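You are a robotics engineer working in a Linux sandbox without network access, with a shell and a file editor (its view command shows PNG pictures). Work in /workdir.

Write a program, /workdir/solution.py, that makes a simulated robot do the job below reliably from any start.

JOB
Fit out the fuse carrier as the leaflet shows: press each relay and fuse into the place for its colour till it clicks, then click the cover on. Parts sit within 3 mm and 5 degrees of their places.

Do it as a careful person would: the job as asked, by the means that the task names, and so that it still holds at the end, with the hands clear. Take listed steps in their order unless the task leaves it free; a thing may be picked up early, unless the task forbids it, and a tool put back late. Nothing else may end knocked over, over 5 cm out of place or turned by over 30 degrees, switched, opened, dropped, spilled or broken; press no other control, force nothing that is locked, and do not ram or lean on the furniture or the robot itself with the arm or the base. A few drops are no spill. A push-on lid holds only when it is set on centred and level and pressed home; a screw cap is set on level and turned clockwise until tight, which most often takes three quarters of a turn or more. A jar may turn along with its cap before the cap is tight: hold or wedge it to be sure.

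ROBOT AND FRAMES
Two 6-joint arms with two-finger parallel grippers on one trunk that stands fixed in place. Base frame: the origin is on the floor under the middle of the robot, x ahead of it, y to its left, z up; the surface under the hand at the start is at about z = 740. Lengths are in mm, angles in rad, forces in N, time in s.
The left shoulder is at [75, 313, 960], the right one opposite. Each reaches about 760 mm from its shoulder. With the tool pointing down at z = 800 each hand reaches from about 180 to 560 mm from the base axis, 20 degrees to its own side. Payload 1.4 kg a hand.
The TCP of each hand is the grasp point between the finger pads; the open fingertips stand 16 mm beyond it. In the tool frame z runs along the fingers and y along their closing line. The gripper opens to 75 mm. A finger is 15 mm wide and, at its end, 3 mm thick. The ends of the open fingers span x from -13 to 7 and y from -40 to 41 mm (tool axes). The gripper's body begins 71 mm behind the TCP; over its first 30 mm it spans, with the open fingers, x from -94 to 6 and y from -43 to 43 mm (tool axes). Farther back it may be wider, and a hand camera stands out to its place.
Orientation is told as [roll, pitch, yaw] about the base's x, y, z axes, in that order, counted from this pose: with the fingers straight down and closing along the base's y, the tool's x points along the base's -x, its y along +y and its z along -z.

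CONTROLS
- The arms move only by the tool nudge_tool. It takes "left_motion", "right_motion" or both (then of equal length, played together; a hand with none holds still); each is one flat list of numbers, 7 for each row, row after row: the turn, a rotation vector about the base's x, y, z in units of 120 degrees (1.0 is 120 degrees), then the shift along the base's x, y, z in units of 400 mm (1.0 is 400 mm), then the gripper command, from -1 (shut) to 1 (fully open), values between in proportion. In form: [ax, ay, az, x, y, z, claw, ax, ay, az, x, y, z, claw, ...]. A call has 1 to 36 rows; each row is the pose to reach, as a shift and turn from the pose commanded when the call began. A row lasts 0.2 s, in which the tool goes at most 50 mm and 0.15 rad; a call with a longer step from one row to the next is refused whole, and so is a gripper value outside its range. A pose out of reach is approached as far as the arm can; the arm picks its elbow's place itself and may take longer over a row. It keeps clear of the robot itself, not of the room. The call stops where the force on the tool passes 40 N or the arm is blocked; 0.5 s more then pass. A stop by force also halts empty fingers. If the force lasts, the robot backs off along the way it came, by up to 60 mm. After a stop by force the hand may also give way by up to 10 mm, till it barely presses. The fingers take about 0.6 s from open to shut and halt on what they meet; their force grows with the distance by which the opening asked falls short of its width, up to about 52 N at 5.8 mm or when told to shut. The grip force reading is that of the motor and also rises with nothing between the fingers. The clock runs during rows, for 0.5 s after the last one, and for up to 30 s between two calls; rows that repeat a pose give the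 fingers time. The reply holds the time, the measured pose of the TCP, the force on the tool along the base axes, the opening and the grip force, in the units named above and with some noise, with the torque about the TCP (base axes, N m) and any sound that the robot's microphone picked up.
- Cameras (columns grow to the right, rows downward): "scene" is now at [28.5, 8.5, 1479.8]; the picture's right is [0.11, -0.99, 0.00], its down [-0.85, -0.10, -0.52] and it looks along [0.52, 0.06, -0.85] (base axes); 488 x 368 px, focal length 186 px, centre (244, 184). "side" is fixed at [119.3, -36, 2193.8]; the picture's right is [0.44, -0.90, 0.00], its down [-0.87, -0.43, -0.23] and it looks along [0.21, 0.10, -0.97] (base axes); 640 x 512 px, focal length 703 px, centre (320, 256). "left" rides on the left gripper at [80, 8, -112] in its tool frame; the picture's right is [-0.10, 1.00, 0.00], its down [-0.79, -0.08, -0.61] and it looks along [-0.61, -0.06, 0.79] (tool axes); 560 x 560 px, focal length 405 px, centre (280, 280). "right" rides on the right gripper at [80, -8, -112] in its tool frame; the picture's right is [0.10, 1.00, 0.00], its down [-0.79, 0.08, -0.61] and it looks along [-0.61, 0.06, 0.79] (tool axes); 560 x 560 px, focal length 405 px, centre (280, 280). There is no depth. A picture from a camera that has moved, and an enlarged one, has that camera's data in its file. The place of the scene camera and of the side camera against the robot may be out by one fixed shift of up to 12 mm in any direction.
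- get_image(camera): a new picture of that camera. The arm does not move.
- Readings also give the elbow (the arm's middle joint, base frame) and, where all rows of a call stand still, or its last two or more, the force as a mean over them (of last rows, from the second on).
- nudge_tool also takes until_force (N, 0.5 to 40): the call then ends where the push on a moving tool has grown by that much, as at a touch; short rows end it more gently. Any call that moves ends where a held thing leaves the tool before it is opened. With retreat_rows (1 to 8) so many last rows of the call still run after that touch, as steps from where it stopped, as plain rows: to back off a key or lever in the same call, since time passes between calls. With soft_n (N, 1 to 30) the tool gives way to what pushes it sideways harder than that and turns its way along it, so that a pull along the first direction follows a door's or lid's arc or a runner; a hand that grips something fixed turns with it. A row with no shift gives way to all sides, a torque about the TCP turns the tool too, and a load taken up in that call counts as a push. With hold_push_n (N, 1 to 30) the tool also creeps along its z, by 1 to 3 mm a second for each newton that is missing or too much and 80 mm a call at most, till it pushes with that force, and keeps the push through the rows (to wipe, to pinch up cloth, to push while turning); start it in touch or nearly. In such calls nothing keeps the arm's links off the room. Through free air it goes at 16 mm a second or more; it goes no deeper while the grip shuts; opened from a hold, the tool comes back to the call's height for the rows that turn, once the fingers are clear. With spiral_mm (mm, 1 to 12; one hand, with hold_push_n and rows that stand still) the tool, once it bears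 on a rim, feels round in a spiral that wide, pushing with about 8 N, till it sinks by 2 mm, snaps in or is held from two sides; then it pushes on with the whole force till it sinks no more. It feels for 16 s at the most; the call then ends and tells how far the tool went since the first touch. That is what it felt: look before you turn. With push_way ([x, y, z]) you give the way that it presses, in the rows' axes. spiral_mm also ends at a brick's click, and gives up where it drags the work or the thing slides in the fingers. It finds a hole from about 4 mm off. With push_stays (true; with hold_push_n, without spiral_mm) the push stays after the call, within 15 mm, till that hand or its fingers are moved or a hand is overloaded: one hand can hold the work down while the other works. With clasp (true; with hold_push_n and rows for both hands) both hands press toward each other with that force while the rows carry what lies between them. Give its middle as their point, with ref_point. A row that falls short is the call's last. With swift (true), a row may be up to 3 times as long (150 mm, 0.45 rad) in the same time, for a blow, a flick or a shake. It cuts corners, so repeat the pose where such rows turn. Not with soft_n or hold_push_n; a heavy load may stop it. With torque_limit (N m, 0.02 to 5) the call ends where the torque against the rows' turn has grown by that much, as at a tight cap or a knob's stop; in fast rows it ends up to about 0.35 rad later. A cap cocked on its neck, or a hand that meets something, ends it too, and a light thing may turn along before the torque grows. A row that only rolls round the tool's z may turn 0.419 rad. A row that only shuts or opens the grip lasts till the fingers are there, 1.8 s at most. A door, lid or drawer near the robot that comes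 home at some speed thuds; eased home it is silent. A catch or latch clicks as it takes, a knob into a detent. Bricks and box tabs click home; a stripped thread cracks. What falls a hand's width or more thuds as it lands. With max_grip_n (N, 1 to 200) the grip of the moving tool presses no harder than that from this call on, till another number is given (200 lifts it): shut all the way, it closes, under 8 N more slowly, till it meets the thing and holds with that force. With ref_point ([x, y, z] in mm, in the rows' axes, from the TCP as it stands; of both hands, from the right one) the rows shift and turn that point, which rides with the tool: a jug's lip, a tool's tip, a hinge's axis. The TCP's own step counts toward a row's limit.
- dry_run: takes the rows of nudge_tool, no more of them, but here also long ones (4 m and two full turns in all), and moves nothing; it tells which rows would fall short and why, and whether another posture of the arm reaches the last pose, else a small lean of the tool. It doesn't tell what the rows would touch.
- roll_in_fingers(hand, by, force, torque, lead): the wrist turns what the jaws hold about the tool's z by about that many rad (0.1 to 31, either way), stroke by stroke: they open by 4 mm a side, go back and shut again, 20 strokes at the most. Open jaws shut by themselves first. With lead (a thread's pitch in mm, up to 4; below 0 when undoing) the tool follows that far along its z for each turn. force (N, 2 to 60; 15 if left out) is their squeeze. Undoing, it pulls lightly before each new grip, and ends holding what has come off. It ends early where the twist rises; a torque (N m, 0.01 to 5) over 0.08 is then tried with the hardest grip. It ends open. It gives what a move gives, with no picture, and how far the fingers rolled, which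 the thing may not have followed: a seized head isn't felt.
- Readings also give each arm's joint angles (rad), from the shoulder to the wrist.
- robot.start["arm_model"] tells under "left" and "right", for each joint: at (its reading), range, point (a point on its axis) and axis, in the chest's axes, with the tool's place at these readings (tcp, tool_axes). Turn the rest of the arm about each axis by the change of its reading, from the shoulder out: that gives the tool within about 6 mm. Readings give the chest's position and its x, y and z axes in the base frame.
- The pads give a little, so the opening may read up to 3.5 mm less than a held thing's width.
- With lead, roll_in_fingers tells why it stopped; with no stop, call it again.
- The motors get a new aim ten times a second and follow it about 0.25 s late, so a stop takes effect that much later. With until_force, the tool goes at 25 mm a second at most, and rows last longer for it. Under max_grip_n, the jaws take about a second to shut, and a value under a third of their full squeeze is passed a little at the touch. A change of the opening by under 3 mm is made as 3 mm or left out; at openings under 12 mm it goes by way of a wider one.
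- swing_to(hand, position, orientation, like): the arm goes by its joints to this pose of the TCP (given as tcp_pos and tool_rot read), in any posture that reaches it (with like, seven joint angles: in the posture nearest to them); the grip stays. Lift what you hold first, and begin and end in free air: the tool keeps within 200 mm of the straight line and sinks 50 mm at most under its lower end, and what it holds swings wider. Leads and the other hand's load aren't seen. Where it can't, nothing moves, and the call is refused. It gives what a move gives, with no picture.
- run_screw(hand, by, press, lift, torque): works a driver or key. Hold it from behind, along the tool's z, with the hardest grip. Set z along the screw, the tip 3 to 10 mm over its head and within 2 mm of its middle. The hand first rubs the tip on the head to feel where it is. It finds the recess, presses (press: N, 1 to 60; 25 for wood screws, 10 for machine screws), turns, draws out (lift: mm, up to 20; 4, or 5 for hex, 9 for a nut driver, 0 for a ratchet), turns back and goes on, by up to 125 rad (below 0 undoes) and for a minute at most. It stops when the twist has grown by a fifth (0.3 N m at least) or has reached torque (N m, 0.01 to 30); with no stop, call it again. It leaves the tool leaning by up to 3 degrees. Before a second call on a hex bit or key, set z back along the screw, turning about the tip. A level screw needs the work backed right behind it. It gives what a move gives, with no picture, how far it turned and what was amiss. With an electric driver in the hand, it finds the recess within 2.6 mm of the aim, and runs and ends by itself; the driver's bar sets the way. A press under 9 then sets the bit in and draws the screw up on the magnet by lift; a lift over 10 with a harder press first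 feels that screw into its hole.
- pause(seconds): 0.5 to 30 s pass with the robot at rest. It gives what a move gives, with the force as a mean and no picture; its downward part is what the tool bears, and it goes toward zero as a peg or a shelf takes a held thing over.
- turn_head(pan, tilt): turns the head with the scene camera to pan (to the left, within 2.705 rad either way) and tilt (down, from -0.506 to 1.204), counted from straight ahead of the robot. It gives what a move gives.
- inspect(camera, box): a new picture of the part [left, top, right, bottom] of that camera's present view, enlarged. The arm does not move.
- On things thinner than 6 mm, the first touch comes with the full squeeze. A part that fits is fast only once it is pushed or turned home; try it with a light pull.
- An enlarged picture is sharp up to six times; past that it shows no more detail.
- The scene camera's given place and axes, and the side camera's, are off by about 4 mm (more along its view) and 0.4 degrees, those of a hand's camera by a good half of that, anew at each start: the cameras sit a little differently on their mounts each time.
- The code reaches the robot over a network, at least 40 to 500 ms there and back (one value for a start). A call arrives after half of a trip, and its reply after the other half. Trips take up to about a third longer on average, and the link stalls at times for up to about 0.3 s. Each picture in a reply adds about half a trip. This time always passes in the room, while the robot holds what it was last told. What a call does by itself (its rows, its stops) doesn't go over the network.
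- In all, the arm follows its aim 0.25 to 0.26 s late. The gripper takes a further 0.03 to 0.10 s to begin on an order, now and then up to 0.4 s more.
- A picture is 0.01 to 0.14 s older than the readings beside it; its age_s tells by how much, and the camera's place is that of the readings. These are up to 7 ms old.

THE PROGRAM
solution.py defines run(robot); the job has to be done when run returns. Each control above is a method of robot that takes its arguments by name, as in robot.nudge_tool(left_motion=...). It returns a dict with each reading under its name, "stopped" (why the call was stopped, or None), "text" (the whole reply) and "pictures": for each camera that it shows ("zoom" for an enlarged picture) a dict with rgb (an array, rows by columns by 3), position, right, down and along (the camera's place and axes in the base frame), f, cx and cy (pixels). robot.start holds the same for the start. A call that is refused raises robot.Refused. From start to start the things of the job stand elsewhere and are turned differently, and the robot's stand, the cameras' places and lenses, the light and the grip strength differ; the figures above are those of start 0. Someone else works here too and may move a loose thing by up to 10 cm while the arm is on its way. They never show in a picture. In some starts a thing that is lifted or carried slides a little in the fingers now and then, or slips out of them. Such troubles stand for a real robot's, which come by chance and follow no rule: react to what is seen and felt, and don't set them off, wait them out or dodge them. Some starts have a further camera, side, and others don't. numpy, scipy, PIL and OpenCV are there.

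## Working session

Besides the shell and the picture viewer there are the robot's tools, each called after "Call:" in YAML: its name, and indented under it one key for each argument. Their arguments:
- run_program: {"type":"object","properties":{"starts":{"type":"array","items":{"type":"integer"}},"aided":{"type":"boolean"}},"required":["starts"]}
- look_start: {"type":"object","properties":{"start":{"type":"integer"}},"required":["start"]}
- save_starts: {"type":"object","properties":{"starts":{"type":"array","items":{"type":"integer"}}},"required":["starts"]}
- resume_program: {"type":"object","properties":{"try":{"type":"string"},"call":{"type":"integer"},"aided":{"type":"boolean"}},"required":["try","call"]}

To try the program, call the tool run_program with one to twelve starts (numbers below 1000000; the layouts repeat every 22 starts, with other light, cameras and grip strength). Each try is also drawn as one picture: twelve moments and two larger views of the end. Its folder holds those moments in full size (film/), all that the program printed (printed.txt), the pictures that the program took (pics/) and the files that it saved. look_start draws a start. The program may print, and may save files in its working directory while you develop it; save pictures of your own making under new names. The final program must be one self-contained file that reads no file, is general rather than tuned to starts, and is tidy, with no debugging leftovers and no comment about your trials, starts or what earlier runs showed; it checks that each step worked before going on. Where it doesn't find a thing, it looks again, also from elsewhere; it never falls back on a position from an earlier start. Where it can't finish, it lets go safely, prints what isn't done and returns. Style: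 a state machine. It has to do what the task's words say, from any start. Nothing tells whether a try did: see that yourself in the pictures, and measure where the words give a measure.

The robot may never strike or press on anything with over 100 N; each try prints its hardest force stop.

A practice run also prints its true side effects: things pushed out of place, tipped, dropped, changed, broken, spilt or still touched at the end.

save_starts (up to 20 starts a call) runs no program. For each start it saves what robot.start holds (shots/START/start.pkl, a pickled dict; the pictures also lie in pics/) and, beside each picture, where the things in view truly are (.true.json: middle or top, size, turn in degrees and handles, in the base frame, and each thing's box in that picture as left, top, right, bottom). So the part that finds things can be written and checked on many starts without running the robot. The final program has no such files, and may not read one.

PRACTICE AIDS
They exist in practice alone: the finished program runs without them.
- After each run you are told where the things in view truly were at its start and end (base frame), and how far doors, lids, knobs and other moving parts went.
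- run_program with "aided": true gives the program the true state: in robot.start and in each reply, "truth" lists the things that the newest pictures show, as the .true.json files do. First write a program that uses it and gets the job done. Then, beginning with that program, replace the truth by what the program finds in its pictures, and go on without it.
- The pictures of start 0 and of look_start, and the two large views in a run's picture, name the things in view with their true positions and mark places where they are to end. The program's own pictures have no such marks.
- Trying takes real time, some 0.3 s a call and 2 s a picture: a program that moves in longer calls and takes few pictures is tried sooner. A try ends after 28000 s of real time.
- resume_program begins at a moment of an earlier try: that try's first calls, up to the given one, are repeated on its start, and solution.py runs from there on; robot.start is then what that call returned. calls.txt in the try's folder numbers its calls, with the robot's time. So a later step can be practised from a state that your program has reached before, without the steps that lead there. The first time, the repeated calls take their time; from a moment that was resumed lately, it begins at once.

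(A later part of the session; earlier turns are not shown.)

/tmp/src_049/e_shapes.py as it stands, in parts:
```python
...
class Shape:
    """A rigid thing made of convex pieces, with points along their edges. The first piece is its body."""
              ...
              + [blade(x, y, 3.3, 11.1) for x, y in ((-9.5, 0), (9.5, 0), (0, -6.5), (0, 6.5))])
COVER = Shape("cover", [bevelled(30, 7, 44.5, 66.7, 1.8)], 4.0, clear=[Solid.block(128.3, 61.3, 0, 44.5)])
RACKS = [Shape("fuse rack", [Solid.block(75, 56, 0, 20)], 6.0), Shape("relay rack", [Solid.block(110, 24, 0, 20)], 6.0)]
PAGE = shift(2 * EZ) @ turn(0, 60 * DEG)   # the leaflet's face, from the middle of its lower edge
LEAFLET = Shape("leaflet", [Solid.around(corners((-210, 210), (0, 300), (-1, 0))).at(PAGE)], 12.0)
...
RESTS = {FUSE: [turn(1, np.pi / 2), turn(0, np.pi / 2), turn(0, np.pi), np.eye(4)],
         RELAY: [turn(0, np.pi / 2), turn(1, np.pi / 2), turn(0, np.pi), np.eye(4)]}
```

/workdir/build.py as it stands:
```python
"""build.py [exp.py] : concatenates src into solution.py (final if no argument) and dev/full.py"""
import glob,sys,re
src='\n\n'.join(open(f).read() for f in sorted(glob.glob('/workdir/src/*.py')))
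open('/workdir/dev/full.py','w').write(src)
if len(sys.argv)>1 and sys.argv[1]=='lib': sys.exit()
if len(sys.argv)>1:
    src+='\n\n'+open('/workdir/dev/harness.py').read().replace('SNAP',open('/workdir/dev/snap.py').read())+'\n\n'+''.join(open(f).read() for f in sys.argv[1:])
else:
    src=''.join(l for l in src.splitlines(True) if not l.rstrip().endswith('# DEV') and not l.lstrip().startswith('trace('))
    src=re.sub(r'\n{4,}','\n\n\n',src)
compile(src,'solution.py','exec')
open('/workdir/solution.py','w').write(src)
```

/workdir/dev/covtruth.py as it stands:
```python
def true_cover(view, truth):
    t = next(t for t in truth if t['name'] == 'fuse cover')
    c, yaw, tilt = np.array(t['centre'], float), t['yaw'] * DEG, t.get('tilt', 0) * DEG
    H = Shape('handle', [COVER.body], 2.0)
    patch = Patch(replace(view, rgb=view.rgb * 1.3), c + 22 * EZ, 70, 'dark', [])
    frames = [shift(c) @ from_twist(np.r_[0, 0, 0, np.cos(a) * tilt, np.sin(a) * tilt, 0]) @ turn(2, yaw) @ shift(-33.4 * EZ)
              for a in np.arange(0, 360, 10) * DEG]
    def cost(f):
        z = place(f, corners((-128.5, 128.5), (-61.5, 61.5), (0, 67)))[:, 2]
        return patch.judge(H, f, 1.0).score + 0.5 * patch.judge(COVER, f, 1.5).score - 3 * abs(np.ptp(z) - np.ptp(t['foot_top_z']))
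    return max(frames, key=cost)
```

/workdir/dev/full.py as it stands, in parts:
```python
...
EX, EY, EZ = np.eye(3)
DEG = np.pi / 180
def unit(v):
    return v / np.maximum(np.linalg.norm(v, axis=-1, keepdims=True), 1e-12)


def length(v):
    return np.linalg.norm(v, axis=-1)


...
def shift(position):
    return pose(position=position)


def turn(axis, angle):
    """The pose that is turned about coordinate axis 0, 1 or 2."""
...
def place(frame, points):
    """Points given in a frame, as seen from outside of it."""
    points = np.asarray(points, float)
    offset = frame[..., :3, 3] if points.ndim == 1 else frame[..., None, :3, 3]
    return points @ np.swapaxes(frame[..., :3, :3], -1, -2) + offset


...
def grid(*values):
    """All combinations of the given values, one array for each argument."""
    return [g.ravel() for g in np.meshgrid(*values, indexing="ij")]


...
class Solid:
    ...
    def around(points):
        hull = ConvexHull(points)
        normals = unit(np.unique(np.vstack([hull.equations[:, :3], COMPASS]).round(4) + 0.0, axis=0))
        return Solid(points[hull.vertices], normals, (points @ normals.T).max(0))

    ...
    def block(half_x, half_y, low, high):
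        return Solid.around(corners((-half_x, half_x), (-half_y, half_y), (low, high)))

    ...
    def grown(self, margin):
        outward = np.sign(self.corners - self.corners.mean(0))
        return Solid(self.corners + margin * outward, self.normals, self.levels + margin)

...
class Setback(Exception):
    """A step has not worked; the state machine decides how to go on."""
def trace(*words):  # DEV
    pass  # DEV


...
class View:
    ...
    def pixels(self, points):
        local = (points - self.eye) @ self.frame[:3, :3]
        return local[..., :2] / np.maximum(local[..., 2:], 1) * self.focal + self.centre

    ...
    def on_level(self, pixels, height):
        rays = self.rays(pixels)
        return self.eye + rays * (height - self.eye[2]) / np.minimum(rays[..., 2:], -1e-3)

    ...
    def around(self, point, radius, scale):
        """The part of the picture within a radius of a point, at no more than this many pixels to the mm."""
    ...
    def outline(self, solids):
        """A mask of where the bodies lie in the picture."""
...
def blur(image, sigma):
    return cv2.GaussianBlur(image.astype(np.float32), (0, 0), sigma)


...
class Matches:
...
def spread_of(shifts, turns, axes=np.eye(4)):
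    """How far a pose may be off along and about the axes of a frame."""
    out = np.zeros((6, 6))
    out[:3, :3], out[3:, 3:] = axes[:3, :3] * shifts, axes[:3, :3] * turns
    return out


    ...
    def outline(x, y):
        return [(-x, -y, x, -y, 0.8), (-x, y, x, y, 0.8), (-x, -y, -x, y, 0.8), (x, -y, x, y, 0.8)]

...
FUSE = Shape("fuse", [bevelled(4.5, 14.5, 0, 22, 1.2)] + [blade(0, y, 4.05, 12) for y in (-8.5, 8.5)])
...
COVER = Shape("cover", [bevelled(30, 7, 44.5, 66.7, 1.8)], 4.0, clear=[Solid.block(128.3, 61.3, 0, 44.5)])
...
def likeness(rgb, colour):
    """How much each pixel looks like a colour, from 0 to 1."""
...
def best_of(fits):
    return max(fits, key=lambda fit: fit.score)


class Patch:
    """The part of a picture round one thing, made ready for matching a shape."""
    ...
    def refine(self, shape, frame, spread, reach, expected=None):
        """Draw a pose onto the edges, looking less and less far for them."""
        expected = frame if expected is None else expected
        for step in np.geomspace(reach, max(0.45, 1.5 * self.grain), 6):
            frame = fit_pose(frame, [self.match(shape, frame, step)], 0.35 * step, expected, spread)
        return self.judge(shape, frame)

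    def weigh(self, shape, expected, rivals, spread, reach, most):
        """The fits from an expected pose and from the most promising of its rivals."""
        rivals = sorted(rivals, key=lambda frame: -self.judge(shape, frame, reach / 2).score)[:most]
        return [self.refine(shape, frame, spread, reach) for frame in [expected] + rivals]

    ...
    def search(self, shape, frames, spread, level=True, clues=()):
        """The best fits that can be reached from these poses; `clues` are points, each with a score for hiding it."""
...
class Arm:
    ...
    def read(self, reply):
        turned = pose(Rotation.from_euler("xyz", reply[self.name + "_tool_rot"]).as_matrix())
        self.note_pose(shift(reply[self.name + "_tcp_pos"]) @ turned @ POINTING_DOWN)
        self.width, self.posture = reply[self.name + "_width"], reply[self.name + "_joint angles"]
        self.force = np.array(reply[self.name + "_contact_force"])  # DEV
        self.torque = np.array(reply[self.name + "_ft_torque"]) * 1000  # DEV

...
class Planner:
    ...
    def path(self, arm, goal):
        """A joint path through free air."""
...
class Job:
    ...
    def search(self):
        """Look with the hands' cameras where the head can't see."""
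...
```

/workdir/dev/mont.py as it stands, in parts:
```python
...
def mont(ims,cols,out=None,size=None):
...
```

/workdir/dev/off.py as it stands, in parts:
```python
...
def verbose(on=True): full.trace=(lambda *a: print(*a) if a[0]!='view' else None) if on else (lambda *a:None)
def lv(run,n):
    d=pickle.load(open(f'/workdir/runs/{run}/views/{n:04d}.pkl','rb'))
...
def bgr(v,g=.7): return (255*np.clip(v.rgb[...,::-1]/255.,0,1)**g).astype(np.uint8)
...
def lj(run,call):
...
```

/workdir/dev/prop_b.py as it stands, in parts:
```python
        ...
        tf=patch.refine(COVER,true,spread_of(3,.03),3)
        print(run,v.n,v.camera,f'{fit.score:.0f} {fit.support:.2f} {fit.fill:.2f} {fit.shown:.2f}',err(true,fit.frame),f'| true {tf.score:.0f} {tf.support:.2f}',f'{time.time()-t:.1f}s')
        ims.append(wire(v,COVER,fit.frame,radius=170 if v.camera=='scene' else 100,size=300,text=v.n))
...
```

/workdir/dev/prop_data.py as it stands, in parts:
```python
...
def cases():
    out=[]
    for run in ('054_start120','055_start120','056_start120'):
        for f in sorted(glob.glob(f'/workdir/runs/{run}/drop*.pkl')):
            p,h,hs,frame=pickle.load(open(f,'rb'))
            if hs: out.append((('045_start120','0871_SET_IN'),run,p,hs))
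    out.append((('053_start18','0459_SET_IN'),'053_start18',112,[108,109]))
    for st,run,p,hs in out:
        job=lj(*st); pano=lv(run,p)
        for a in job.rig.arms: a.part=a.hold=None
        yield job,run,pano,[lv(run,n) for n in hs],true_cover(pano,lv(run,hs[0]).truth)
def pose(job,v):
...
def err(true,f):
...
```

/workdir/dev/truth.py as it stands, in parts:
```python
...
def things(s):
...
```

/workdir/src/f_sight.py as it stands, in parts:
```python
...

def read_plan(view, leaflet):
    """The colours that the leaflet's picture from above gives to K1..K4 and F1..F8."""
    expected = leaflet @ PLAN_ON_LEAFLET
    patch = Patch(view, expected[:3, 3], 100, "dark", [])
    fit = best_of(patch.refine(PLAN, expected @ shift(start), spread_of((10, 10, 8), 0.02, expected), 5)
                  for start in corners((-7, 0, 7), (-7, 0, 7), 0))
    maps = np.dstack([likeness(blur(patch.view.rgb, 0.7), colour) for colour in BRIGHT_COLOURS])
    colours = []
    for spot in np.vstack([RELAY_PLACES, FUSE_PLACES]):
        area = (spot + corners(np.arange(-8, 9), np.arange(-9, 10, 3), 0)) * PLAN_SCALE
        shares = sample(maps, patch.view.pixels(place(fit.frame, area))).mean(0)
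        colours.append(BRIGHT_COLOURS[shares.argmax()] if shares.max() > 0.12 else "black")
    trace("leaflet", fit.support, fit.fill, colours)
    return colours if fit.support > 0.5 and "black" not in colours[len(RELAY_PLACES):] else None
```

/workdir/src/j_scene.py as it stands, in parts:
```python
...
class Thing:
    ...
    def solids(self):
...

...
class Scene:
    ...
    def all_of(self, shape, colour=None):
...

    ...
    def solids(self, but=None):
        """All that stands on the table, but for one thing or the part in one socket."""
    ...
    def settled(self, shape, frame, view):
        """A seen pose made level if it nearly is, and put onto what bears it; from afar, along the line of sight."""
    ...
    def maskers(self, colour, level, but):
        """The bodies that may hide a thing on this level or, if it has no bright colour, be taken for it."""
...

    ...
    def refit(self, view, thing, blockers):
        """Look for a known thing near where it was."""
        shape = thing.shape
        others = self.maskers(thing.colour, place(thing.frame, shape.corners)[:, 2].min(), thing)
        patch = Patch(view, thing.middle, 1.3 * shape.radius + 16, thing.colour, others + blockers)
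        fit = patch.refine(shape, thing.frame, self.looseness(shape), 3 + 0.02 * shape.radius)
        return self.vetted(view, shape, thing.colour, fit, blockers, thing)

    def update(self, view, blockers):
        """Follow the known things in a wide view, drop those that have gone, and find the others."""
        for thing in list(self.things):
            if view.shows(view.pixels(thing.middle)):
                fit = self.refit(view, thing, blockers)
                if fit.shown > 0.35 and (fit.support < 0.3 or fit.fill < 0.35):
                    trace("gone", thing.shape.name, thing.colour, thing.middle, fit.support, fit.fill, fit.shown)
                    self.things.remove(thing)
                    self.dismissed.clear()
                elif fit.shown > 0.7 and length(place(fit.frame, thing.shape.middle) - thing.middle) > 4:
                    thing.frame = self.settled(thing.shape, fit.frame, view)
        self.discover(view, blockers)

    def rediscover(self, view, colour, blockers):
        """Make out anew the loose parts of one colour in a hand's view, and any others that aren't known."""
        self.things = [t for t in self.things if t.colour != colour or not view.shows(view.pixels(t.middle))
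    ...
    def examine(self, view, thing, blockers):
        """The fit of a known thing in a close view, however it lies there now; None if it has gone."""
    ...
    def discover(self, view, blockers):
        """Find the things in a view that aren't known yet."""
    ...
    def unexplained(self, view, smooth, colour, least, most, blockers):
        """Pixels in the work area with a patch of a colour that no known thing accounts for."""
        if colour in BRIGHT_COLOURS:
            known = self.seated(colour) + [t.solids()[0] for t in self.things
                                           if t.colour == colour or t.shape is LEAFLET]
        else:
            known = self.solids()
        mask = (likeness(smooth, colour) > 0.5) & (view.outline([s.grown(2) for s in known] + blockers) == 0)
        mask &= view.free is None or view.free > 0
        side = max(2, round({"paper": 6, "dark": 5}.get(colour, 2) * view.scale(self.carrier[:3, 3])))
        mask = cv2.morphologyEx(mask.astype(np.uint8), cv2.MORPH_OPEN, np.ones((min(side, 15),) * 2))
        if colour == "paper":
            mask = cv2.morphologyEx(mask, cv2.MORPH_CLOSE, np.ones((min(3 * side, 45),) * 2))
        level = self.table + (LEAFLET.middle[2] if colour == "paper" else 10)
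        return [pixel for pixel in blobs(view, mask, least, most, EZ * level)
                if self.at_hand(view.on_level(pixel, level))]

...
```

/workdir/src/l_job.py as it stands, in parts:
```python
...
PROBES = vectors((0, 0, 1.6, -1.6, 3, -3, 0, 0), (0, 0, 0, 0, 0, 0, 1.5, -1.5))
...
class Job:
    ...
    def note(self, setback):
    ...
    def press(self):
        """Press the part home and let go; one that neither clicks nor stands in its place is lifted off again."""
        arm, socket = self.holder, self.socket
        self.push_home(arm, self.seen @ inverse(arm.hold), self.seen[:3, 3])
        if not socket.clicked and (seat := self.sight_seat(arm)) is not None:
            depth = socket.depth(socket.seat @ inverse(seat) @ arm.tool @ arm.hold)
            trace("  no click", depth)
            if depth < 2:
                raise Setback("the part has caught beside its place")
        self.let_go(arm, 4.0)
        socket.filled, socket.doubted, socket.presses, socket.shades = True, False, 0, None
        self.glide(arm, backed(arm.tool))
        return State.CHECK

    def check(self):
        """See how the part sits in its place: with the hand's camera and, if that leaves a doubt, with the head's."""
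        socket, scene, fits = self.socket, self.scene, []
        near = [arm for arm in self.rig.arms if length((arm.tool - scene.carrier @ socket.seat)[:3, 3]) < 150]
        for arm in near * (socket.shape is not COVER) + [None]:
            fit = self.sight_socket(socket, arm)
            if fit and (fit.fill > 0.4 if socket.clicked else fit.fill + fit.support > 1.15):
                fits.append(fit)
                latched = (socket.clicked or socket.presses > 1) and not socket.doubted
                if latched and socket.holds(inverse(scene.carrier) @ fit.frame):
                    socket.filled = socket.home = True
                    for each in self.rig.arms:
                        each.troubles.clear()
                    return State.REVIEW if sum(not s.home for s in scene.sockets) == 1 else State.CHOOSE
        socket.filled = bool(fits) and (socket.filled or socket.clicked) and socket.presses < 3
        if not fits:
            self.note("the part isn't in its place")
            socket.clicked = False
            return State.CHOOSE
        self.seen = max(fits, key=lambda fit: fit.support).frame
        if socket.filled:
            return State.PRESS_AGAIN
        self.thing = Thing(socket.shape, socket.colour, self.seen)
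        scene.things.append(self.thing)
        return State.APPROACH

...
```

View /tmp/a.png

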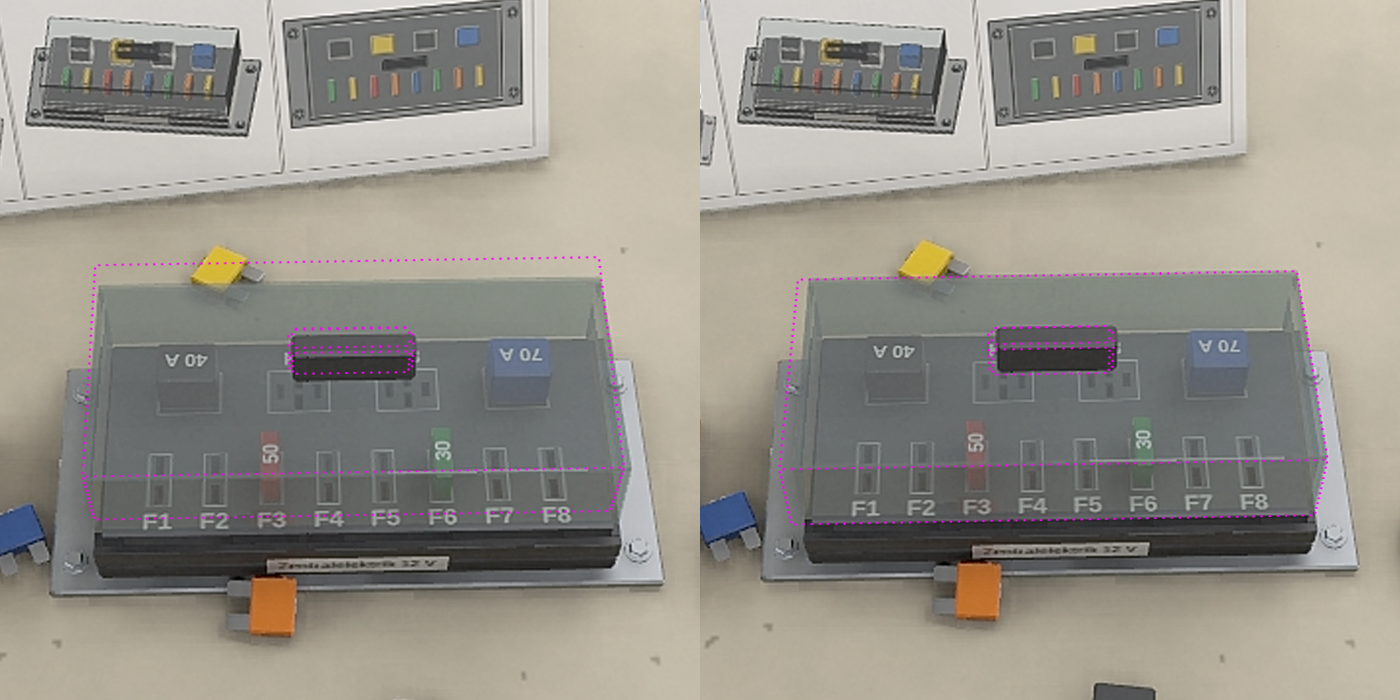

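```bash
cd /workdir/dev; python - <<'E'
s=open('prop_data.py').read()
s=s.replace("yield job,run,pano,[lv(run,n) for n in hs],true_cover(pano,lv(run,hs[0]).truth)",
"""seats=np.array([place(job.scene.carrier@k.seat,5*EZ) for k in job.scene.sockets if k.shape is FUSE])
        allt={tuple(t['centre']) for n in (p,p+1,p-1,*hs) for t in lv(run,n).truth if t['name']=='blade fuse'}
        ts=np.array(list(allt)); d=cdist(seats,ts); o=np.median((seats-ts[d.argmin(1)])[d.min(1)<13],0)
        tr=[dict(t,centre=np.array(t['centre'])+o) for t in lv(run,hs[0]).truth if 'centre' in t]
        yield job,run,pano,[lv(run,n) for n in hs],true_cover(pano,tr)""")
open('prop_data.py','w').write(s)
E
cat > prop_c.py <<'E'
from prop_data import *
GAIN=float(sys.argv[1]) if len(sys.argv)>1 else 1.0
def refit(sc,view,frame,blockers,head):
    middle=place(frame,COVER.middle)
    patch=Patch(view,middle,1.3*COVER.radius+16,'dark',blockers)
    rivals=shift(np.outer(np.arange(-24,25,4),unit(head-middle)))@frame
    return best_of(patch.weigh(COVER,frame,rivals,spread_of(5,0.06),4,6))
def propped(sc,view,pixel,blockers):
    yaw,pitch,roll,height=grid(np.arange(0,180,6)*DEG,np.arange(-10,11,10)*DEG,np.arange(-30,31,10)*DEG,(70,85,100))
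    spots=view.on_level(pixel,sc.table+height[:,None])
    poses=shift(spots)@turn(2,yaw)@turn(1,pitch)@turn(0,roll)@shift(-COVER.middle)
    patch=Patch(view,spots[1],1.3*COVER.radius+16,'dark',blockers)
    fit=best_of(patch.search(COVER,poses,spread_of(15,0.15)))
    return refit(sc,view,fit.frame,blockers,view.eye)
for job,run,pano,hands,true in cases():
    v=pano
    fit=head=propped(job.scene,replace(v,rgb=v.rgb*GAIN),v.pixels(place(true,COVER.middle)),pose(job,v))
    for v in [pano]+hands:
        if v is not pano: fit=refit(job.scene,replace(v,rgb=v.rgb*GAIN),head.frame,pose(job,v),pano.eye)
        print(run,v.n,v.camera,f'{fit.score:.0f} {fit.support:.2f} {fit.fill:.2f} {fit.shown:.2f}',err(true,fit.frame))
E
python prop_c.py 1.0
```

```text
054_start120 2 scene 361 0.92 0.89 1.00 [-0.2  1.4  0.5 -0.5  1.6 -0.1]
054_start120 4 right 182 0.83 0.93 0.56 [ 0.1  0.4  0.9 -0.   1.7 -0.2]
054_start120 5 right 174 0.80 0.96 0.55 [ 0.2  0.8 -0.1  0.2  1.4 -0.2]
055_start120 2 scene 342 0.84 0.98 1.00 [-0.4  1.1  1.   0.4  2.7  0.1]
055_start120 4 left 179 0.80 0.98 0.55 [-0.3  2.3  0.3  0.1  1.9  0.1]
055_start120 5 left 173 0.77 0.98 0.55 [ 0.3  2.5 -0.3  0.2  1.9  0.2]
055_start120 7 scene 315 0.65 0.91 1.00 [ 15.4  -1.4 -12.8 -13.6   1.4   0.5]
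055_start120 9 left 175 0.60 0.92 0.56 [  4.6   2.3   5.8 -12.6  -1.6   0.3]
055_start120 10 left 173 0.60 0.93 0.52 [  4.6  -2.    4.8 -12.3  -1.6   0.2]
055_start120 12 scene 331 0.83 0.96 1.00 [-0.3  0.6  1.5  0.7  1.9  0.7]
055_start120 14 left 184 0.79 0.97 0.57 [ 0.1  2.1  0.3 -0.1  1.   0.7]
055_start120 15 left 173 0.76 0.97 0.55 [ 0.4  2.2 -0.2  0.2  0.9  0.8]
056_start120 2 scene 347 0.80 0.97 1.00 [-0.5  0.3  0.6  0.2  0.3  0.2]
056_start120 4 right 100 0.81 0.71 0.55 [ 1.   0.4 -0.7  0.1  0.5  0.1]
056_start120 5 right 139 0.82 0.92 0.55 [ 0.   0.9 -0.3 -0.2  0.2  0.5]
056_start120 7 scene 303 0.71 0.98 1.00 [-1.2 -0.2 -0.8  1.4 -0.1 -0.2]
056_start120 9 right 175 0.87 0.97 0.52 [-1.7 -1.  -0.1  0.7  0.7 -0.1]
056_start120 10 right 164 0.85 0.98 0.54 [-1.5 -2.5 -0.   0.6  0.6 -0.3]
056_start120 12 scene 314 0.74 0.96 1.00 [-2.2  0.2  2.   0.3 -0.2 -0.7]
056_start120 14 right 179 0.77 0.96 0.57 [-0.8 -1.5  0.1  0.3 -0.2 -0.9]
056_start120 15 right 163 0.77 0.95 0.55 [-0.1 -1.4 -0.2 -0.  -0.  -1.1]
053_start18 112 scene 335 0.74 0.97 1.00 [-12.2   4.   15.7   0.9   0.2  -0. ]
053_start18 108 right 214 0.66 0.98 0.60 [ 2.8 -0.6 -2.6 -0.1 -0.2  0.1]
053_start18 109 right 84 0.80 0.96 0.35 [ 1.1  0.2 -1.2  0.8 -0.   1.2]
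```

```bash
cd /workdir; cp -r src /tmp/src_056; grep -h "found cover" runs/04[3-6]*/log.txt runs/03[4-7]*/log.txt | sed 's/.*\] //' | awk '{print $2}' | sort | uniq -c | tr '\n' ' '; python - <<'E'
import re
p='src/j_scene.py'; s=open(p).read()
s=s.replace('''        shape = thing.shape
        others = self.maskers(''','''        shape = thing.shape
        if shape is COVER and thing.frame[2, 3] > self.table + 3:
            return self.refit_propped(view, thing.frame, blockers)
        others = self.maskers(''')
s=s.replace('''    def update(self, view, blockers):''','''    def refit_propped(self, view, frame, blockers):
        """The fit of a cover that doesn't lie flat, whose roll and distance from the head are thus unsure."""
        middle = place(frame, COVER.middle)
        nearer, roll = grid(np.arange(-24, 25, 4), np.arange(-12, 13, 6) * DEG)
        rivals = (shift(np.outer(nearer, unit(self.overview.eye - middle))) @ frame
                  @ shift(COVER.middle) @ turn(0, roll) @ shift(-COVER.middle))
        patch = Patch(view, middle, COVER.radius + 40, "dark", blockers)
        return best_of(patch.weigh(COVER, frame, rivals, spread_of(5, 0.06), 4, 10))

    def find_propped(self, view, blockers):
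        """Unless the cover is plainly seen, look for its handle on top of the other things, as after a fall."""
        least = max([0.52] + [self.refit(view, thing, blockers).support for thing in self.all_of(COVER)]) + 0.1
        yaw, pitch, roll, height = grid(np.arange(0, 180, 6), (-10, 0, 10), np.arange(-30, 31, 10), (65, 83, 101))
        turned = turn(2, yaw * DEG) @ turn(1, pitch * DEG) @ turn(0, roll * DEG) @ shift(-COVER.middle)
        smooth, tried = blur(view.rgb, 1), []
        known = blockers + [solid for leaflet in self.all_of(LEAFLET) for solid in leaflet.solids()]
        for gain in (1, 1.3, 1.6, 2):
            for pixel in self.patches(view, gain * smooth, "dark", 400, 3000, known)[:4]:
                if least > 0.72 or any(length(pixel - other) < 12 for other in tried):
                    continue
                tried.append(pixel)
                spots = view.on_level(pixel, self.table + height[:, None])
                patch = Patch(view, spots.mean(0), COVER.radius + 60, "dark", blockers)
                fit = best_of(patch.search(COVER, shift(spots) @ turned, spread_of(15, 0.15)))
                fit = self.refit_propped(view, fit.frame, blockers)
                trace("  propped", gain, place(fit.frame, COVER.middle), fit.score, fit.support, fit.fill, fit.shown)
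                if fit.support > least and fit.fill > 0.7 and fit.shown > 0.6:
                    self.things = [t for t in self.things if t.shape not in (COVER, *RESTS)]
                    self.things.append(Thing(COVER, "dark", self.settled(COVER, fit.frame, view), fit.support))
                    least = fit.support

    def update(self, view, blockers):''')
s=s.replace('''                    thing.frame = self.settled(thing.shape, fit.frame, view)
        self.discover(view, blockers)
''','''                    thing.frame = self.settled(thing.shape, fit.frame, view)
        self.discover(view, blockers)
        if [socket.shape for socket in self.sockets if not socket.filled] == [COVER]:
            self.find_propped(view, blockers)
''')
s=s.replace('''            known = self.solids()
        mask = (likeness(smooth, colour) > 0.5) & (view.outline([s.grown(2) for s in known] + blockers) == 0)
''','''            known = self.solids()
        return self.patches(view, smooth, colour, least, most, [solid.grown(2) for solid in known] + blockers)

    def patches(self, view, smooth, colour, least, most, known):
        """Pixels in the work area with a patch of a colour, outside the outlines of the known bodies."""
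        mask = (likeness(smooth, colour) > 0.5) & (view.outline(known) == 0)
''')
s=s.replace('"""Pixels in the work area with a patch of a colour that no known thing accounts for."""','"""The patches of a colour that no known thing accounts for."""')
open(p,'w').write(s)
p='src/l_job.py'; s=open(p).read()
s=s.replace('''        if not fits:
            self.note("the part isn't in its place")''','''        if not fits or (socket.shape is COVER and not socket.filled):
            self.note("the part isn't in its place")''')
s=s.replace('''            if depth < 2:
                raise Setback("the part has caught''','''            if depth < 2 or (socket.shape is COVER and socket.landings < len(PROBES)):
                raise Setback("the part has caught''')
s=s.replace('"""Press the part home and let go; one that neither clicks nor stands in its place is lifted off again."""','"""Press the part home and let go; one that doesn\'t click, and may not be in its place, is lifted off again."""')
open(p,'w').write(s)
p='src/e_shapes.py'; s=open(p).read()
s=s.replace("Solid.block(128.3, 61.3, 0, 44.5)","Solid.block(128.5, 61.7, 0, 44)")
open(p,'w').write(s)
E
python build.py lib; cat > dev/prop_d.py <<'E'
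from prop_data import *
verbose()
for job,run,pano,hands,true in cases():
    sc=job.scene; sc.overview=pano; t=time.time()
    for k in sc.sockets[:-1]: k.filled=True
    print('==',run,pano.n,place(true,COVER.middle))
    sc.update(pano,pose(job,pano))
    for thing in sc.all_of(COVER):
        print('  HEAD',err(true,thing.frame),f'{time.time()-t:.0f}s')
        for v in hands:
            fit=sc.examine(v,thing,pose(job,v))
            print('  HAND',fit and err(true,fit.frame))
E
cd dev; python prop_d.py | grep -v examined | sed -E 's/([0-9]\.[0-9]{2})[0-9]+/\1/g'
```

```text
      2 0.58       1 0.67       1 0.70       2 0.71       1 0.73       4 0.74       2 0.75       1 0.76       1 0.77       3 0.78       3 0.79       3 0.80       3 0.81       3 0.82 == 054_start120 2 [459.99  -9.37 819.14]
  propped 1.3 [461.17  -8.09 817.61] 360.94 0.90 0.90 1.00
  HEAD [-0.3  1.3  0.8 -0.3  1.4 -0.1] 5s
  HAND [ 0.4  0.7  0.3  0.   1.5 -0.2]
  HAND [ 0.5  1.1 -0.6  0.2  1.2 -0.2]
== 055_start120 2 [475.99 141.63 819.14]
  no cover dark [486.03 171.32 795.71] 42.71 0.17 0.28 0.97
  no relay black [522.72 230.5  767.44] 12.09 0.34 0.62 1.0
  no relay black [530.05 244.74 767.73] 9.28 0.33 0.64 0.97
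  propped 1 [478.91 160.43 817.34] 287.11 0.62 0.93 1.0
  propped 1 [481.54 198.66 817.8 ] 235.36 0.47 0.69 1.0
  propped 1.3 [530.55  44.41 847.64] 266.05 0.52 0.91 1.0
  propped 1.3 [530.98  45.04 846.99] 266.78 0.53 0.91 1.0
  propped 1.3 [476.81 142.76 818.33] 346.19 0.84 0.98 1.0
  HEAD [-0.1  0.8  0.6  0.4  2.1  0.1] 22s
  HAND [-0.   1.9 -0.3  0.2  2.1  0.1]
  HAND [ 0.5  2.2 -0.8  0.2  2.1  0.2]
== 055_start120 7 [449.16  81.62 819.14]
  propped 1.6 [522.64  68.3  840.4 ] 244.75 0.43 0.71 1.0
  propped 1.6 [514.06  69.17 847.86] 240.18 0.39 0.66 1.0
  propped 1.6 [539.54  67.7  838.91] 255.82 0.54 0.69 1.0
  propped 1.6 [535.43  46.83 844.19] 262.27 0.54 0.85 1.00
  propped 2 [562.91  62.05 786.07] 276.41 0.52 0.71 1.00
== 055_start120 12 [470.99 158.63 819.14]
  no cover dark [507.74 176.05 795.71] 126.77 0.46 0.59 0.87
  no relay black [577.27 277.99 764.85] 6.10 0.46 0.44 0.78
  no relay black [530.6  244.67 767.73] 3.12 0.32 0.59 0.96
  propped 1 [472.28 159.51 818.21] 337.74 0.83 0.96 1.00
  HEAD [0.4 0.5 0.4 0.5 1.2 0.7] 8s
  HAND [ 0.4  1.5 -0.4  0.   1.2  0.7]
  HAND [ 0.6  1.8 -0.6  0.3  1.1  0.7]
== 056_start120 2 [568.42  54.86 831.3 ]
  no relay black [657.84  68.01 767.7 ] 24.90 0.37 0.69 0.82
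  propped 1.6 [568.89  55.22 830.84] 353.91 0.82 0.96 0.99
  HEAD [ 4.6  0.8 -5.5 -0.1  2.   0.3] 7s
  HAND [ 0.9  0.2 -0.5 -0.1  0.3 -0. ]
  HAND [ 0.   0.2 -0.1 -0.2  0.1  0.4]
== 056_start120 7 [ 431.76 -255.9   811.15]
  no cover dark [ 451.05 -260.35  795.71] 199.94 0.46 0.95 0.95
  no cover dark [ 450.91 -260.43  795.71] 199.97 0.46 0.95 0.95
  propped 1 [ 422.13 -233.98  828.78] 217.21 0.46 0.72 1.0
  propped 1.3 [ 431.32 -256.61  809.05] 306.81 0.72 0.97 0.99
  HEAD [-2.1  0.4  0.7  1.3 -0.3 -0.2] 10s
  HAND [-1.4 -0.9 -0.6  0.7  0.4 -0.1]
  HAND [-1.2 -2.4 -0.4  0.6  0.4 -0.2]
== 056_start120 12 [ 532.02 -131.15  827.19]
  no cover dark [ 555.61 -137.25  795.71] 151.89 0.39 0.97 0.74
  no relay black [505.08 -74.81 766.41] 8.23 0.46 0.65 0.80
  propped 1 [ 531.4  -130.85  827.2 ] 321.88 0.76 0.95 1.0
  HEAD [ 3.2 -0.7 -5.   0.3  0.4 -1. ] 7s
  HAND [-0.6 -1.7 -0.7  0.2  0.2 -0.8]
  HAND [ 0.1 -1.6 -0.9 -0.   0.4 -1. ]
== 053_start18 112 [507.63 -13.11 831.42]
  no cover dark [486.67 191.45 795.88] -11.15 0.31 0.17 0.64
  no relay black [446.37 156.96 757.63] 27.57 0.47 0.83 0.96
  no relay black [582.95 106.14 768.35] 27.72 0.34 0.70 0.72
  no relay black [ 432.14 -219.56  765.07] 1.76 0.41 0.45 0.83
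  no relay black [532.09   3.24 806.58] 41.83 0.41 1.0 0.99
  propped 1 [348.53 -16.35 874.49] 97.17 0.39 0.43 1.0
  propped 1 [426.92 194.69 831.48] 117.03 0.23 0.01 1.0
  propped 1 [497.17  -9.48 844.97] 335.89 0.74 0.97 1.0
  HEAD [-6.7  3.6  8.5  0.8  0.2 -0. ] 21s
  HAND [ 3.  -0.5 -2.5 -0.4 -0.2  0.1]
  HAND [ 1.1  0.2 -1.2 -0.1 -0.   0.5]
```

```bash
cd /workdir/dev; cat > /tmp/v3.py <<'E'
import sys; sys.path.insert(0,"/workdir/dev")
from prop_data import *
job,run,pano,hands,true=list(cases())[2]
v=pano.around(place(true,COVER.middle),200,2)
sm=blur(v.rgb,1*v.focal/pano.focal)
ims=[bgr(v)]+[cv2.cvtColor((255*(likeness(g*sm,'dark')>.5)).astype(np.uint8),cv2.COLOR_GRAY2BGR) for g in (.8,1,1.15,1.3,1.6)]
mont(ims,3,'/tmp/a.png',(450,450))
E
python /tmp/v3.py
```

```text
(no output)
```

View /tmp/a.png

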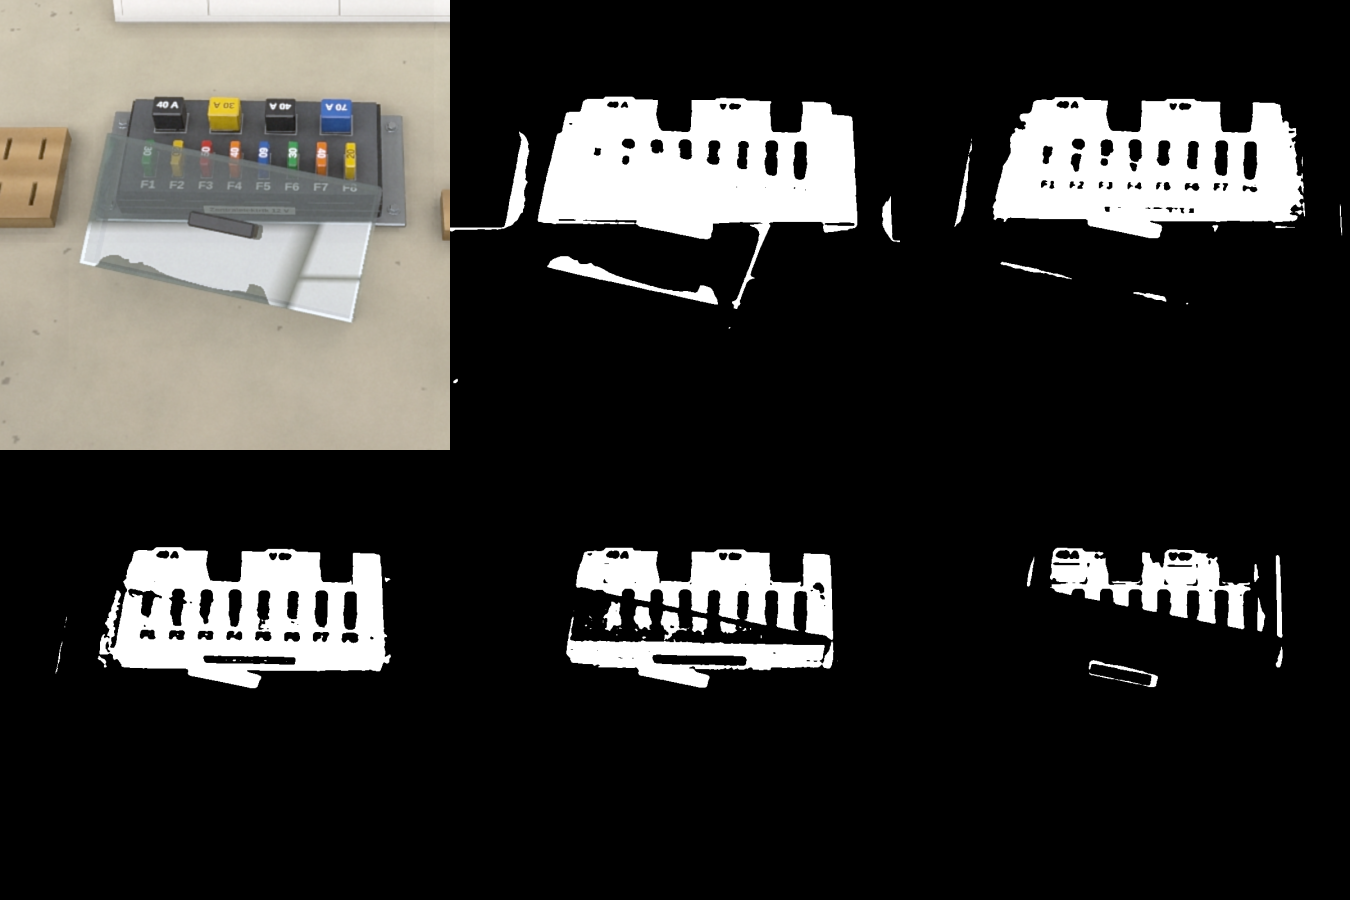

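```bash
cd /workdir; python - <<'E'
p='src/j_scene.py'; s=open(p).read()
a=s.index("    def find_propped"); b=s.index("    def update(self")
s=s[:a]+'''    def find_propped(self, view, blockers):
        """Unless the cover is plainly seen, look for its handle on top of the other things, as after a fall."""
        least = 0.1 + max([0.52] + [self.refit(view, thing, blockers).support for thing in self.all_of(COVER)])
        known = blockers + [solid for leaflet in self.all_of(LEAFLET) for solid in leaflet.solids()]
        smooth, pixels = blur(view.rgb, 1), []
        for gain in np.geomspace(1, 2, 10):
            pixels += [pixel for pixel in self.patches(view, gain * smooth, "dark", 400, 3000, known)
                       if all(length(pixel - other) > 15 for other in pixels)]
        for pixel in pixels[:12]:
            if least > 0.72:
                break
            poses = propped_poses(view, pixel, self.table)
            patch = Patch(view, place(poses, COVER.middle).mean(0), COVER.radius + 60, "dark", blockers)
            fit = self.refit_propped(view, best_of(patch.search(COVER, poses, spread_of(15, 0.15))).frame, blockers)
            trace("  propped", place(fit.frame, COVER.middle), fit.score, fit.support, fit.fill, fit.shown)
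            if fit.support > least and fit.fill > 0.7 and fit.shown > 0.6:
                least, cover = fit.support, Thing(COVER, "dark", fit.frame, fit.support)
                self.things = [thing for thing in self.things if thing.shape not in (COVER, *RESTS)] + [cover]

'''+s[b:]
open(p,'w').write(s)
p='src/f_sight.py'; s=open(p).read()
s=s.replace('''def read_plan(''','''def propped_poses(view, pixel, level):
    """The ways in which the cover may lie on the low things that stand on a level, with its handle at a pixel."""
    yaw, pitch, roll, height = grid(np.arange(0, 180, 6), (-10, 0, 10), np.arange(-30, 31, 10), (65, 83, 101))
    return (shift(view.on_level(pixel, level + height[:, None])) @ turn(2, yaw * DEG) @ turn(1, pitch * DEG)
            @ turn(0, roll * DEG) @ shift(-COVER.middle))


def read_plan(''')
open(p,'w').write(s)
E
python build.py lib; cd dev; python prop_d.py | grep -E "==|HEAD|HAND|propped" | sed -E 's/([0-9]\.[0-9]{2})[0-9]+/\1/g' | awk '/propped/{printf " p%s", $(NF-2); next} {print}'
```

```text
== 054_start120 2 [459.99  -9.37 819.14]
 p0.90  HEAD [ 1.2  1.3 -1.5 -0.3  1.4 -0.1] 6s
  HAND [ 0.4  0.7  0.3  0.1  1.5 -0.2]
  HAND [ 0.5  1.1 -0.6  0.2  1.2 -0.2]
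== 055_start120 2 [475.99 141.63 819.14]
 p0.62 p0.47 p0.84  HEAD [ 0.9  1.2 -0.9  0.4  2.1  0.1] 16s
  HAND [-0.   1.9 -0.3  0.2  2.1  0.1]
  HAND [ 0.5  2.2 -0.8  0.2  2.2  0.2]
== 055_start120 7 [449.16  81.62 819.14]
 p0.38 p0.41 p0.38 p0.65 p0.81  HEAD [ 1.   1.5 -1.5 -0.5 -2.1  0.5] 21s
  HAND [ 0.5  2.5 -0.7 -0.3 -1.9  0.5]
  HAND [ 0.2  1.4 -0.6 -0.2 -2.   0.4]
== 055_start120 12 [470.99 158.63 819.14]
 p0.83  HEAD [ 1.3  0.9 -0.9  0.5  1.2  0.7] 9s
  HAND [ 0.4  1.6 -0.4  0.   1.2  0.7]
  HAND [ 0.6  1.8 -0.7  0.3  1.2  0.8]
== 056_start120 2 [568.42  54.86 831.3 ]
 p0.82  HEAD [-0.1  0.4  0.1  0.   0.4  0.1] 7s
  HAND [ 0.9  0.4 -0.6 -0.1  0.2 -0.1]
  HAND [ 0.   0.3 -0.1 -0.2  0.1  0.4]
== 056_start120 7 [ 431.76 -255.9   811.15]
 p0.46 p0.72  HEAD [-0.4 -0.7 -2.1  1.3 -0.3 -0.2] 10s
  HAND [-1.4 -0.9 -0.6  0.7  0.5 -0.1]
  HAND [-1.2 -2.4 -0.4  0.6  0.4 -0.2]
== 056_start120 12 [ 532.02 -131.15  827.19]
 p0.76  HEAD [-0.6  0.3  0.   0.3  0.4 -1. ] 7s
  HAND [-0.6 -1.7 -0.5  0.1  0.1 -0.8]
  HAND [ 0.2 -1.8 -1.4 -0.2  0.5 -1.5]
== 053_start18 112 [507.63 -13.11 831.42]
 p0.39 p0.23 p0.74  HEAD [-10.5   3.6  13.5   0.8   0.2  -0. ] 22s
  HAND [ 2.9 -0.5 -2.5 -0.2 -0.3  0.1]
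  HAND [ 1.   0.2 -1.1  0.2 -0.1  0.9]
```

```bash
cd /workdir/dev; cat > prop_e.py <<'E'
from prop_data import *
import re
rec=[]
full.trace=lambda *a: rec.append(a) if a[0]=='  propped' else None
for f in sorted(glob.glob('/workdir/runs/04[35]*/log.txt')+glob.glob('/workdir/runs/03[5-7]*/log.txt'))[-14:]:
    run=f.split('/')[-2]
    l=[l for l in open(f) if 'STATE APPROACH cover' in l]
    if not l: continue
    c,v=int(l[0].split()[0][1:]),int(l[0].split()[1][1:])
    try: job=lj(run,f'{c:04d}_APPROACH')
    except Exception as e: print(run,e); continue
    pano=lv(run,v); sc=job.scene; sc.overview=pano
    cov=sc.all_of(COVER)[0]; b=pose(job,pano)
    s0=sc.refit(pano,cov,b).support
    sc.things.remove(cov); rec.clear()
    sc.find_propped(pano,b+[s.grown(10) for s in cov.solids()])
    print(run,f'{s0:.2f}',len(sc.all_of(COVER)),[f'{r[3]:.2f}/{r[4]:.1f}' for r in rec],flush=True)
E
python prop_e.py
```

```text
035_start32 0.82 1 ['0.21/0.0', '0.60/0.8', '0.60/0.8', '0.58/0.8', '0.66/0.8', '0.66/0.8', '0.63/0.7', '0.66/0.8', '0.59/0.8', '0.66/0.8']
035_start34 0.78 1 ['0.67/0.8', '0.66/0.8', '0.68/0.8', '0.66/0.8', '0.68/0.7', '0.67/0.8', '0.66/0.8', '0.68/0.7', '0.68/0.6', '0.73/0.8']
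035_start35 0.80 1 ['0.47/0.5', '0.57/0.7', '0.56/0.8', '0.67/0.9', '0.80/0.8']
037_start104 0.76 1 ['0.69/0.8', '0.59/0.8', '0.69/0.8', '0.69/0.8', '0.57/0.8', '0.63/0.8', '0.69/0.8', '0.62/0.8', '0.69/0.8', '0.69/0.8']
043_start110 0.73 1 ['0.65/0.5', '0.71/0.8', '0.74/0.6', '0.69/0.8', '0.79/0.8']
043_start208 0.81 1 ['0.48/0.9', '0.58/0.8', '0.69/0.8', '0.69/0.8', '0.59/0.7', '0.70/0.8', '0.62/0.8', '0.69/0.8', '0.69/0.8', '0.70/0.8', '0.69/0.8', '0.58/0.8']
043_start235 0.75 1 ['0.65/0.8', '0.65/0.8', '0.79/0.8']
043_start242 0.79 1 ['0.25/0.0', '0.78/0.5', '0.74/0.8']
043_start248 0.76 1 ['0.11/0.1', '0.74/0.6', '0.54/0.6', '0.46/0.9', '0.68/0.8', '0.57/0.6', '0.68/0.8', '0.68/0.8', '0.59/0.7', '0.68/0.8', '0.57/0.6', '0.68/0.8']
043_start287 0.71 1 ['0.60/0.6', '0.57/0.8', '0.73/0.8']
045_start10 0.80 1 ['0.53/0.8', '0.42/0.9', '0.66/0.8', '0.66/0.7', '0.54/0.7', '0.66/0.7', '0.66/0.8', '0.66/0.8', '0.55/0.7', '0.66/0.7', '0.66/0.7', '0.55/0.9']
045_start120 0.80 1 ['0.64/0.7', '0.61/0.8', '0.69/0.8', '0.62/0.7', '0.67/0.8', '0.68/0.8', '0.68/0.8', '0.67/0.8', '0.68/0.8', '0.58/0.7', '0.68/0.8', '0.69/0.8']
045_start32 0.82 1 ['0.29/0.0', '0.66/0.8', '0.62/0.8', '0.67/0.8', '0.68/0.8', '0.58/0.7', '0.68/0.8', '0.54/0.8', '0.68/0.8', '0.67/0.8']
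```

```bash
cd /workdir; python - <<'E'
p='src/j_scene.py'; s=open(p).read()
s=s.replace('''        return best_of(patch.weigh(COVER, frame, rivals, spread_of(5, 0.06), 4, 10))
''','''        fit = best_of(patch.weigh(COVER, frame, rivals, spread_of(5, 0.06), 4, 10))
        handle = patch.refine(HANDLE, fit.frame, spread_of(1, 0.01), 1.5)   # it tells the cover from the carrier
        trace("  handle", fit.support, handle.support, handle.shown, fit.frame[2, 3] - self.table)
        return replace(fit, support=min(fit.support, handle.support))
''')
open(p,'w').write(s)
p='src/e_shapes.py'; s=open(p).read()
s=s.replace('''RACKS = [''','''HANDLE = Shape("handle", [COVER.body])
RACKS = [''')
open(p,'w').write(s)
E
python build.py lib; cd dev; sed -i "s/a\[0\]=='  propped'/a[0]=='  handle'/; s/{r\[3\]:.2f}\/{r\[4\]:.1f}/{r[1]:.2f}\/{r[2]:.2f}@{r[4]:.0f}/; s/\[f'{r\[1/' '.join([f'{r[1/; s/for r in rec\]/for r in rec if r[1]>.55 and r[2]>.4])/" prop_e.py; (python prop_e.py > /tmp/e.txt &) ; python prop_d.py | grep -E "==|HEAD|HAND|handle" | sed -E 's/([0-9]\.[0-9]{2})[0-9]+/\1/g' | awk '/handle/{printf " %s/%s", $2,$3; next} {print}'; sleep 420; cat /tmp/e.txt
```

```text
== 054_start120 2 [459.99  -9.37 819.14]
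 0.90/0.88  HEAD [ 1.2  1.3 -1.5 -0.3  1.4 -0.1] 6s
 0.84/0.76  HAND [ 0.4  0.7  0.3  0.1  1.5 -0.2]
 0.83/0.75  HAND [ 0.5  1.1 -0.6  0.2  1.2 -0.2]
== 055_start120 2 [475.99 141.63 819.14]
 0.62/0.59 0.47/0.26 0.84/0.81  HEAD [ 0.9  1.2 -0.9  0.4  2.1  0.1] 17s
 0.81/0.63  HAND [-0.   1.9 -0.3  0.2  2.1  0.1]
 0.78/0.57  HAND [ 0.5  2.2 -0.8  0.2  2.2  0.2]
== 055_start120 7 [449.16  81.62 819.14]
 0.38/0.32 0.41/0.28 0.38/0.36 0.65/0.78 0.81/0.82  HEAD [ 1.   1.5 -1.5 -0.5 -2.1  0.5] 22s
 0.83/0.70  HAND [ 0.5  2.5 -0.7 -0.3 -1.9  0.5]
 0.82/0.70  HAND [ 0.2  1.4 -0.6 -0.2 -2.   0.4]
== 055_start120 12 [470.99 158.63 819.14]
 0.83/0.83  HEAD [ 1.3  0.9 -0.9  0.5  1.2  0.7] 9s
 0.81/0.67  HAND [ 0.4  1.6 -0.4  0.   1.2  0.7]
 0.79/0.66  HAND [ 0.6  1.8 -0.7  0.3  1.2  0.8]
== 056_start120 2 [568.42  54.86 831.3 ]
 0.82/0.78  HEAD [-0.1  0.4  0.1  0.   0.4  0.1] 8s
 0.84/0.74  HAND [ 0.9  0.4 -0.6 -0.1  0.2 -0.1]
 0.83/0.72  HAND [ 0.   0.3 -0.1 -0.2  0.1  0.4]
== 056_start120 7 [ 431.76 -255.9   811.15]
 0.46/0.13 0.72/0.80  HEAD [-0.4 -0.7 -2.1  1.3 -0.3 -0.2] 11s
 0.87/0.77  HAND [-1.4 -0.9 -0.6  0.7  0.5 -0.1]
 0.86/0.76  HAND [-1.2 -2.4 -0.4  0.6  0.4 -0.2]
== 056_start120 12 [ 532.02 -131.15  827.19]
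 0.76/0.79  HEAD [-0.6  0.3  0.   0.3  0.4 -1. ] 8s
 0.76/0.74  HAND [-0.6 -1.7 -0.5  0.1  0.1 -0.8]
 0.76/0.80  HAND [ 0.2 -1.8 -1.4 -0.2  0.5 -1.5]
== 053_start18 112 [507.63 -13.11 831.42]
 0.39/0.40 0.23/0.15 0.74/0.54 0.40/0.24 0.69/0.46 0.74/0.53 0.56/0.36035_start32 0.82 0 
035_start34 0.78 0 
035_start35 0.80 0 0.67/0.41@46
037_start104 0.76 0 
043_start110 0.73 0 
043_start208 0.81 0 0.69/0.42@-4 0.69/0.42@-4 0.69/0.41@-3 0.69/0.42@-5
043_start235 0.75 0 
043_start242 0.79 0 0.71/0.44@50
043_start248 0.76 0 
043_start287 0.71 0 
045_start10 0.80 0 
045_start120 0.80 0 
```

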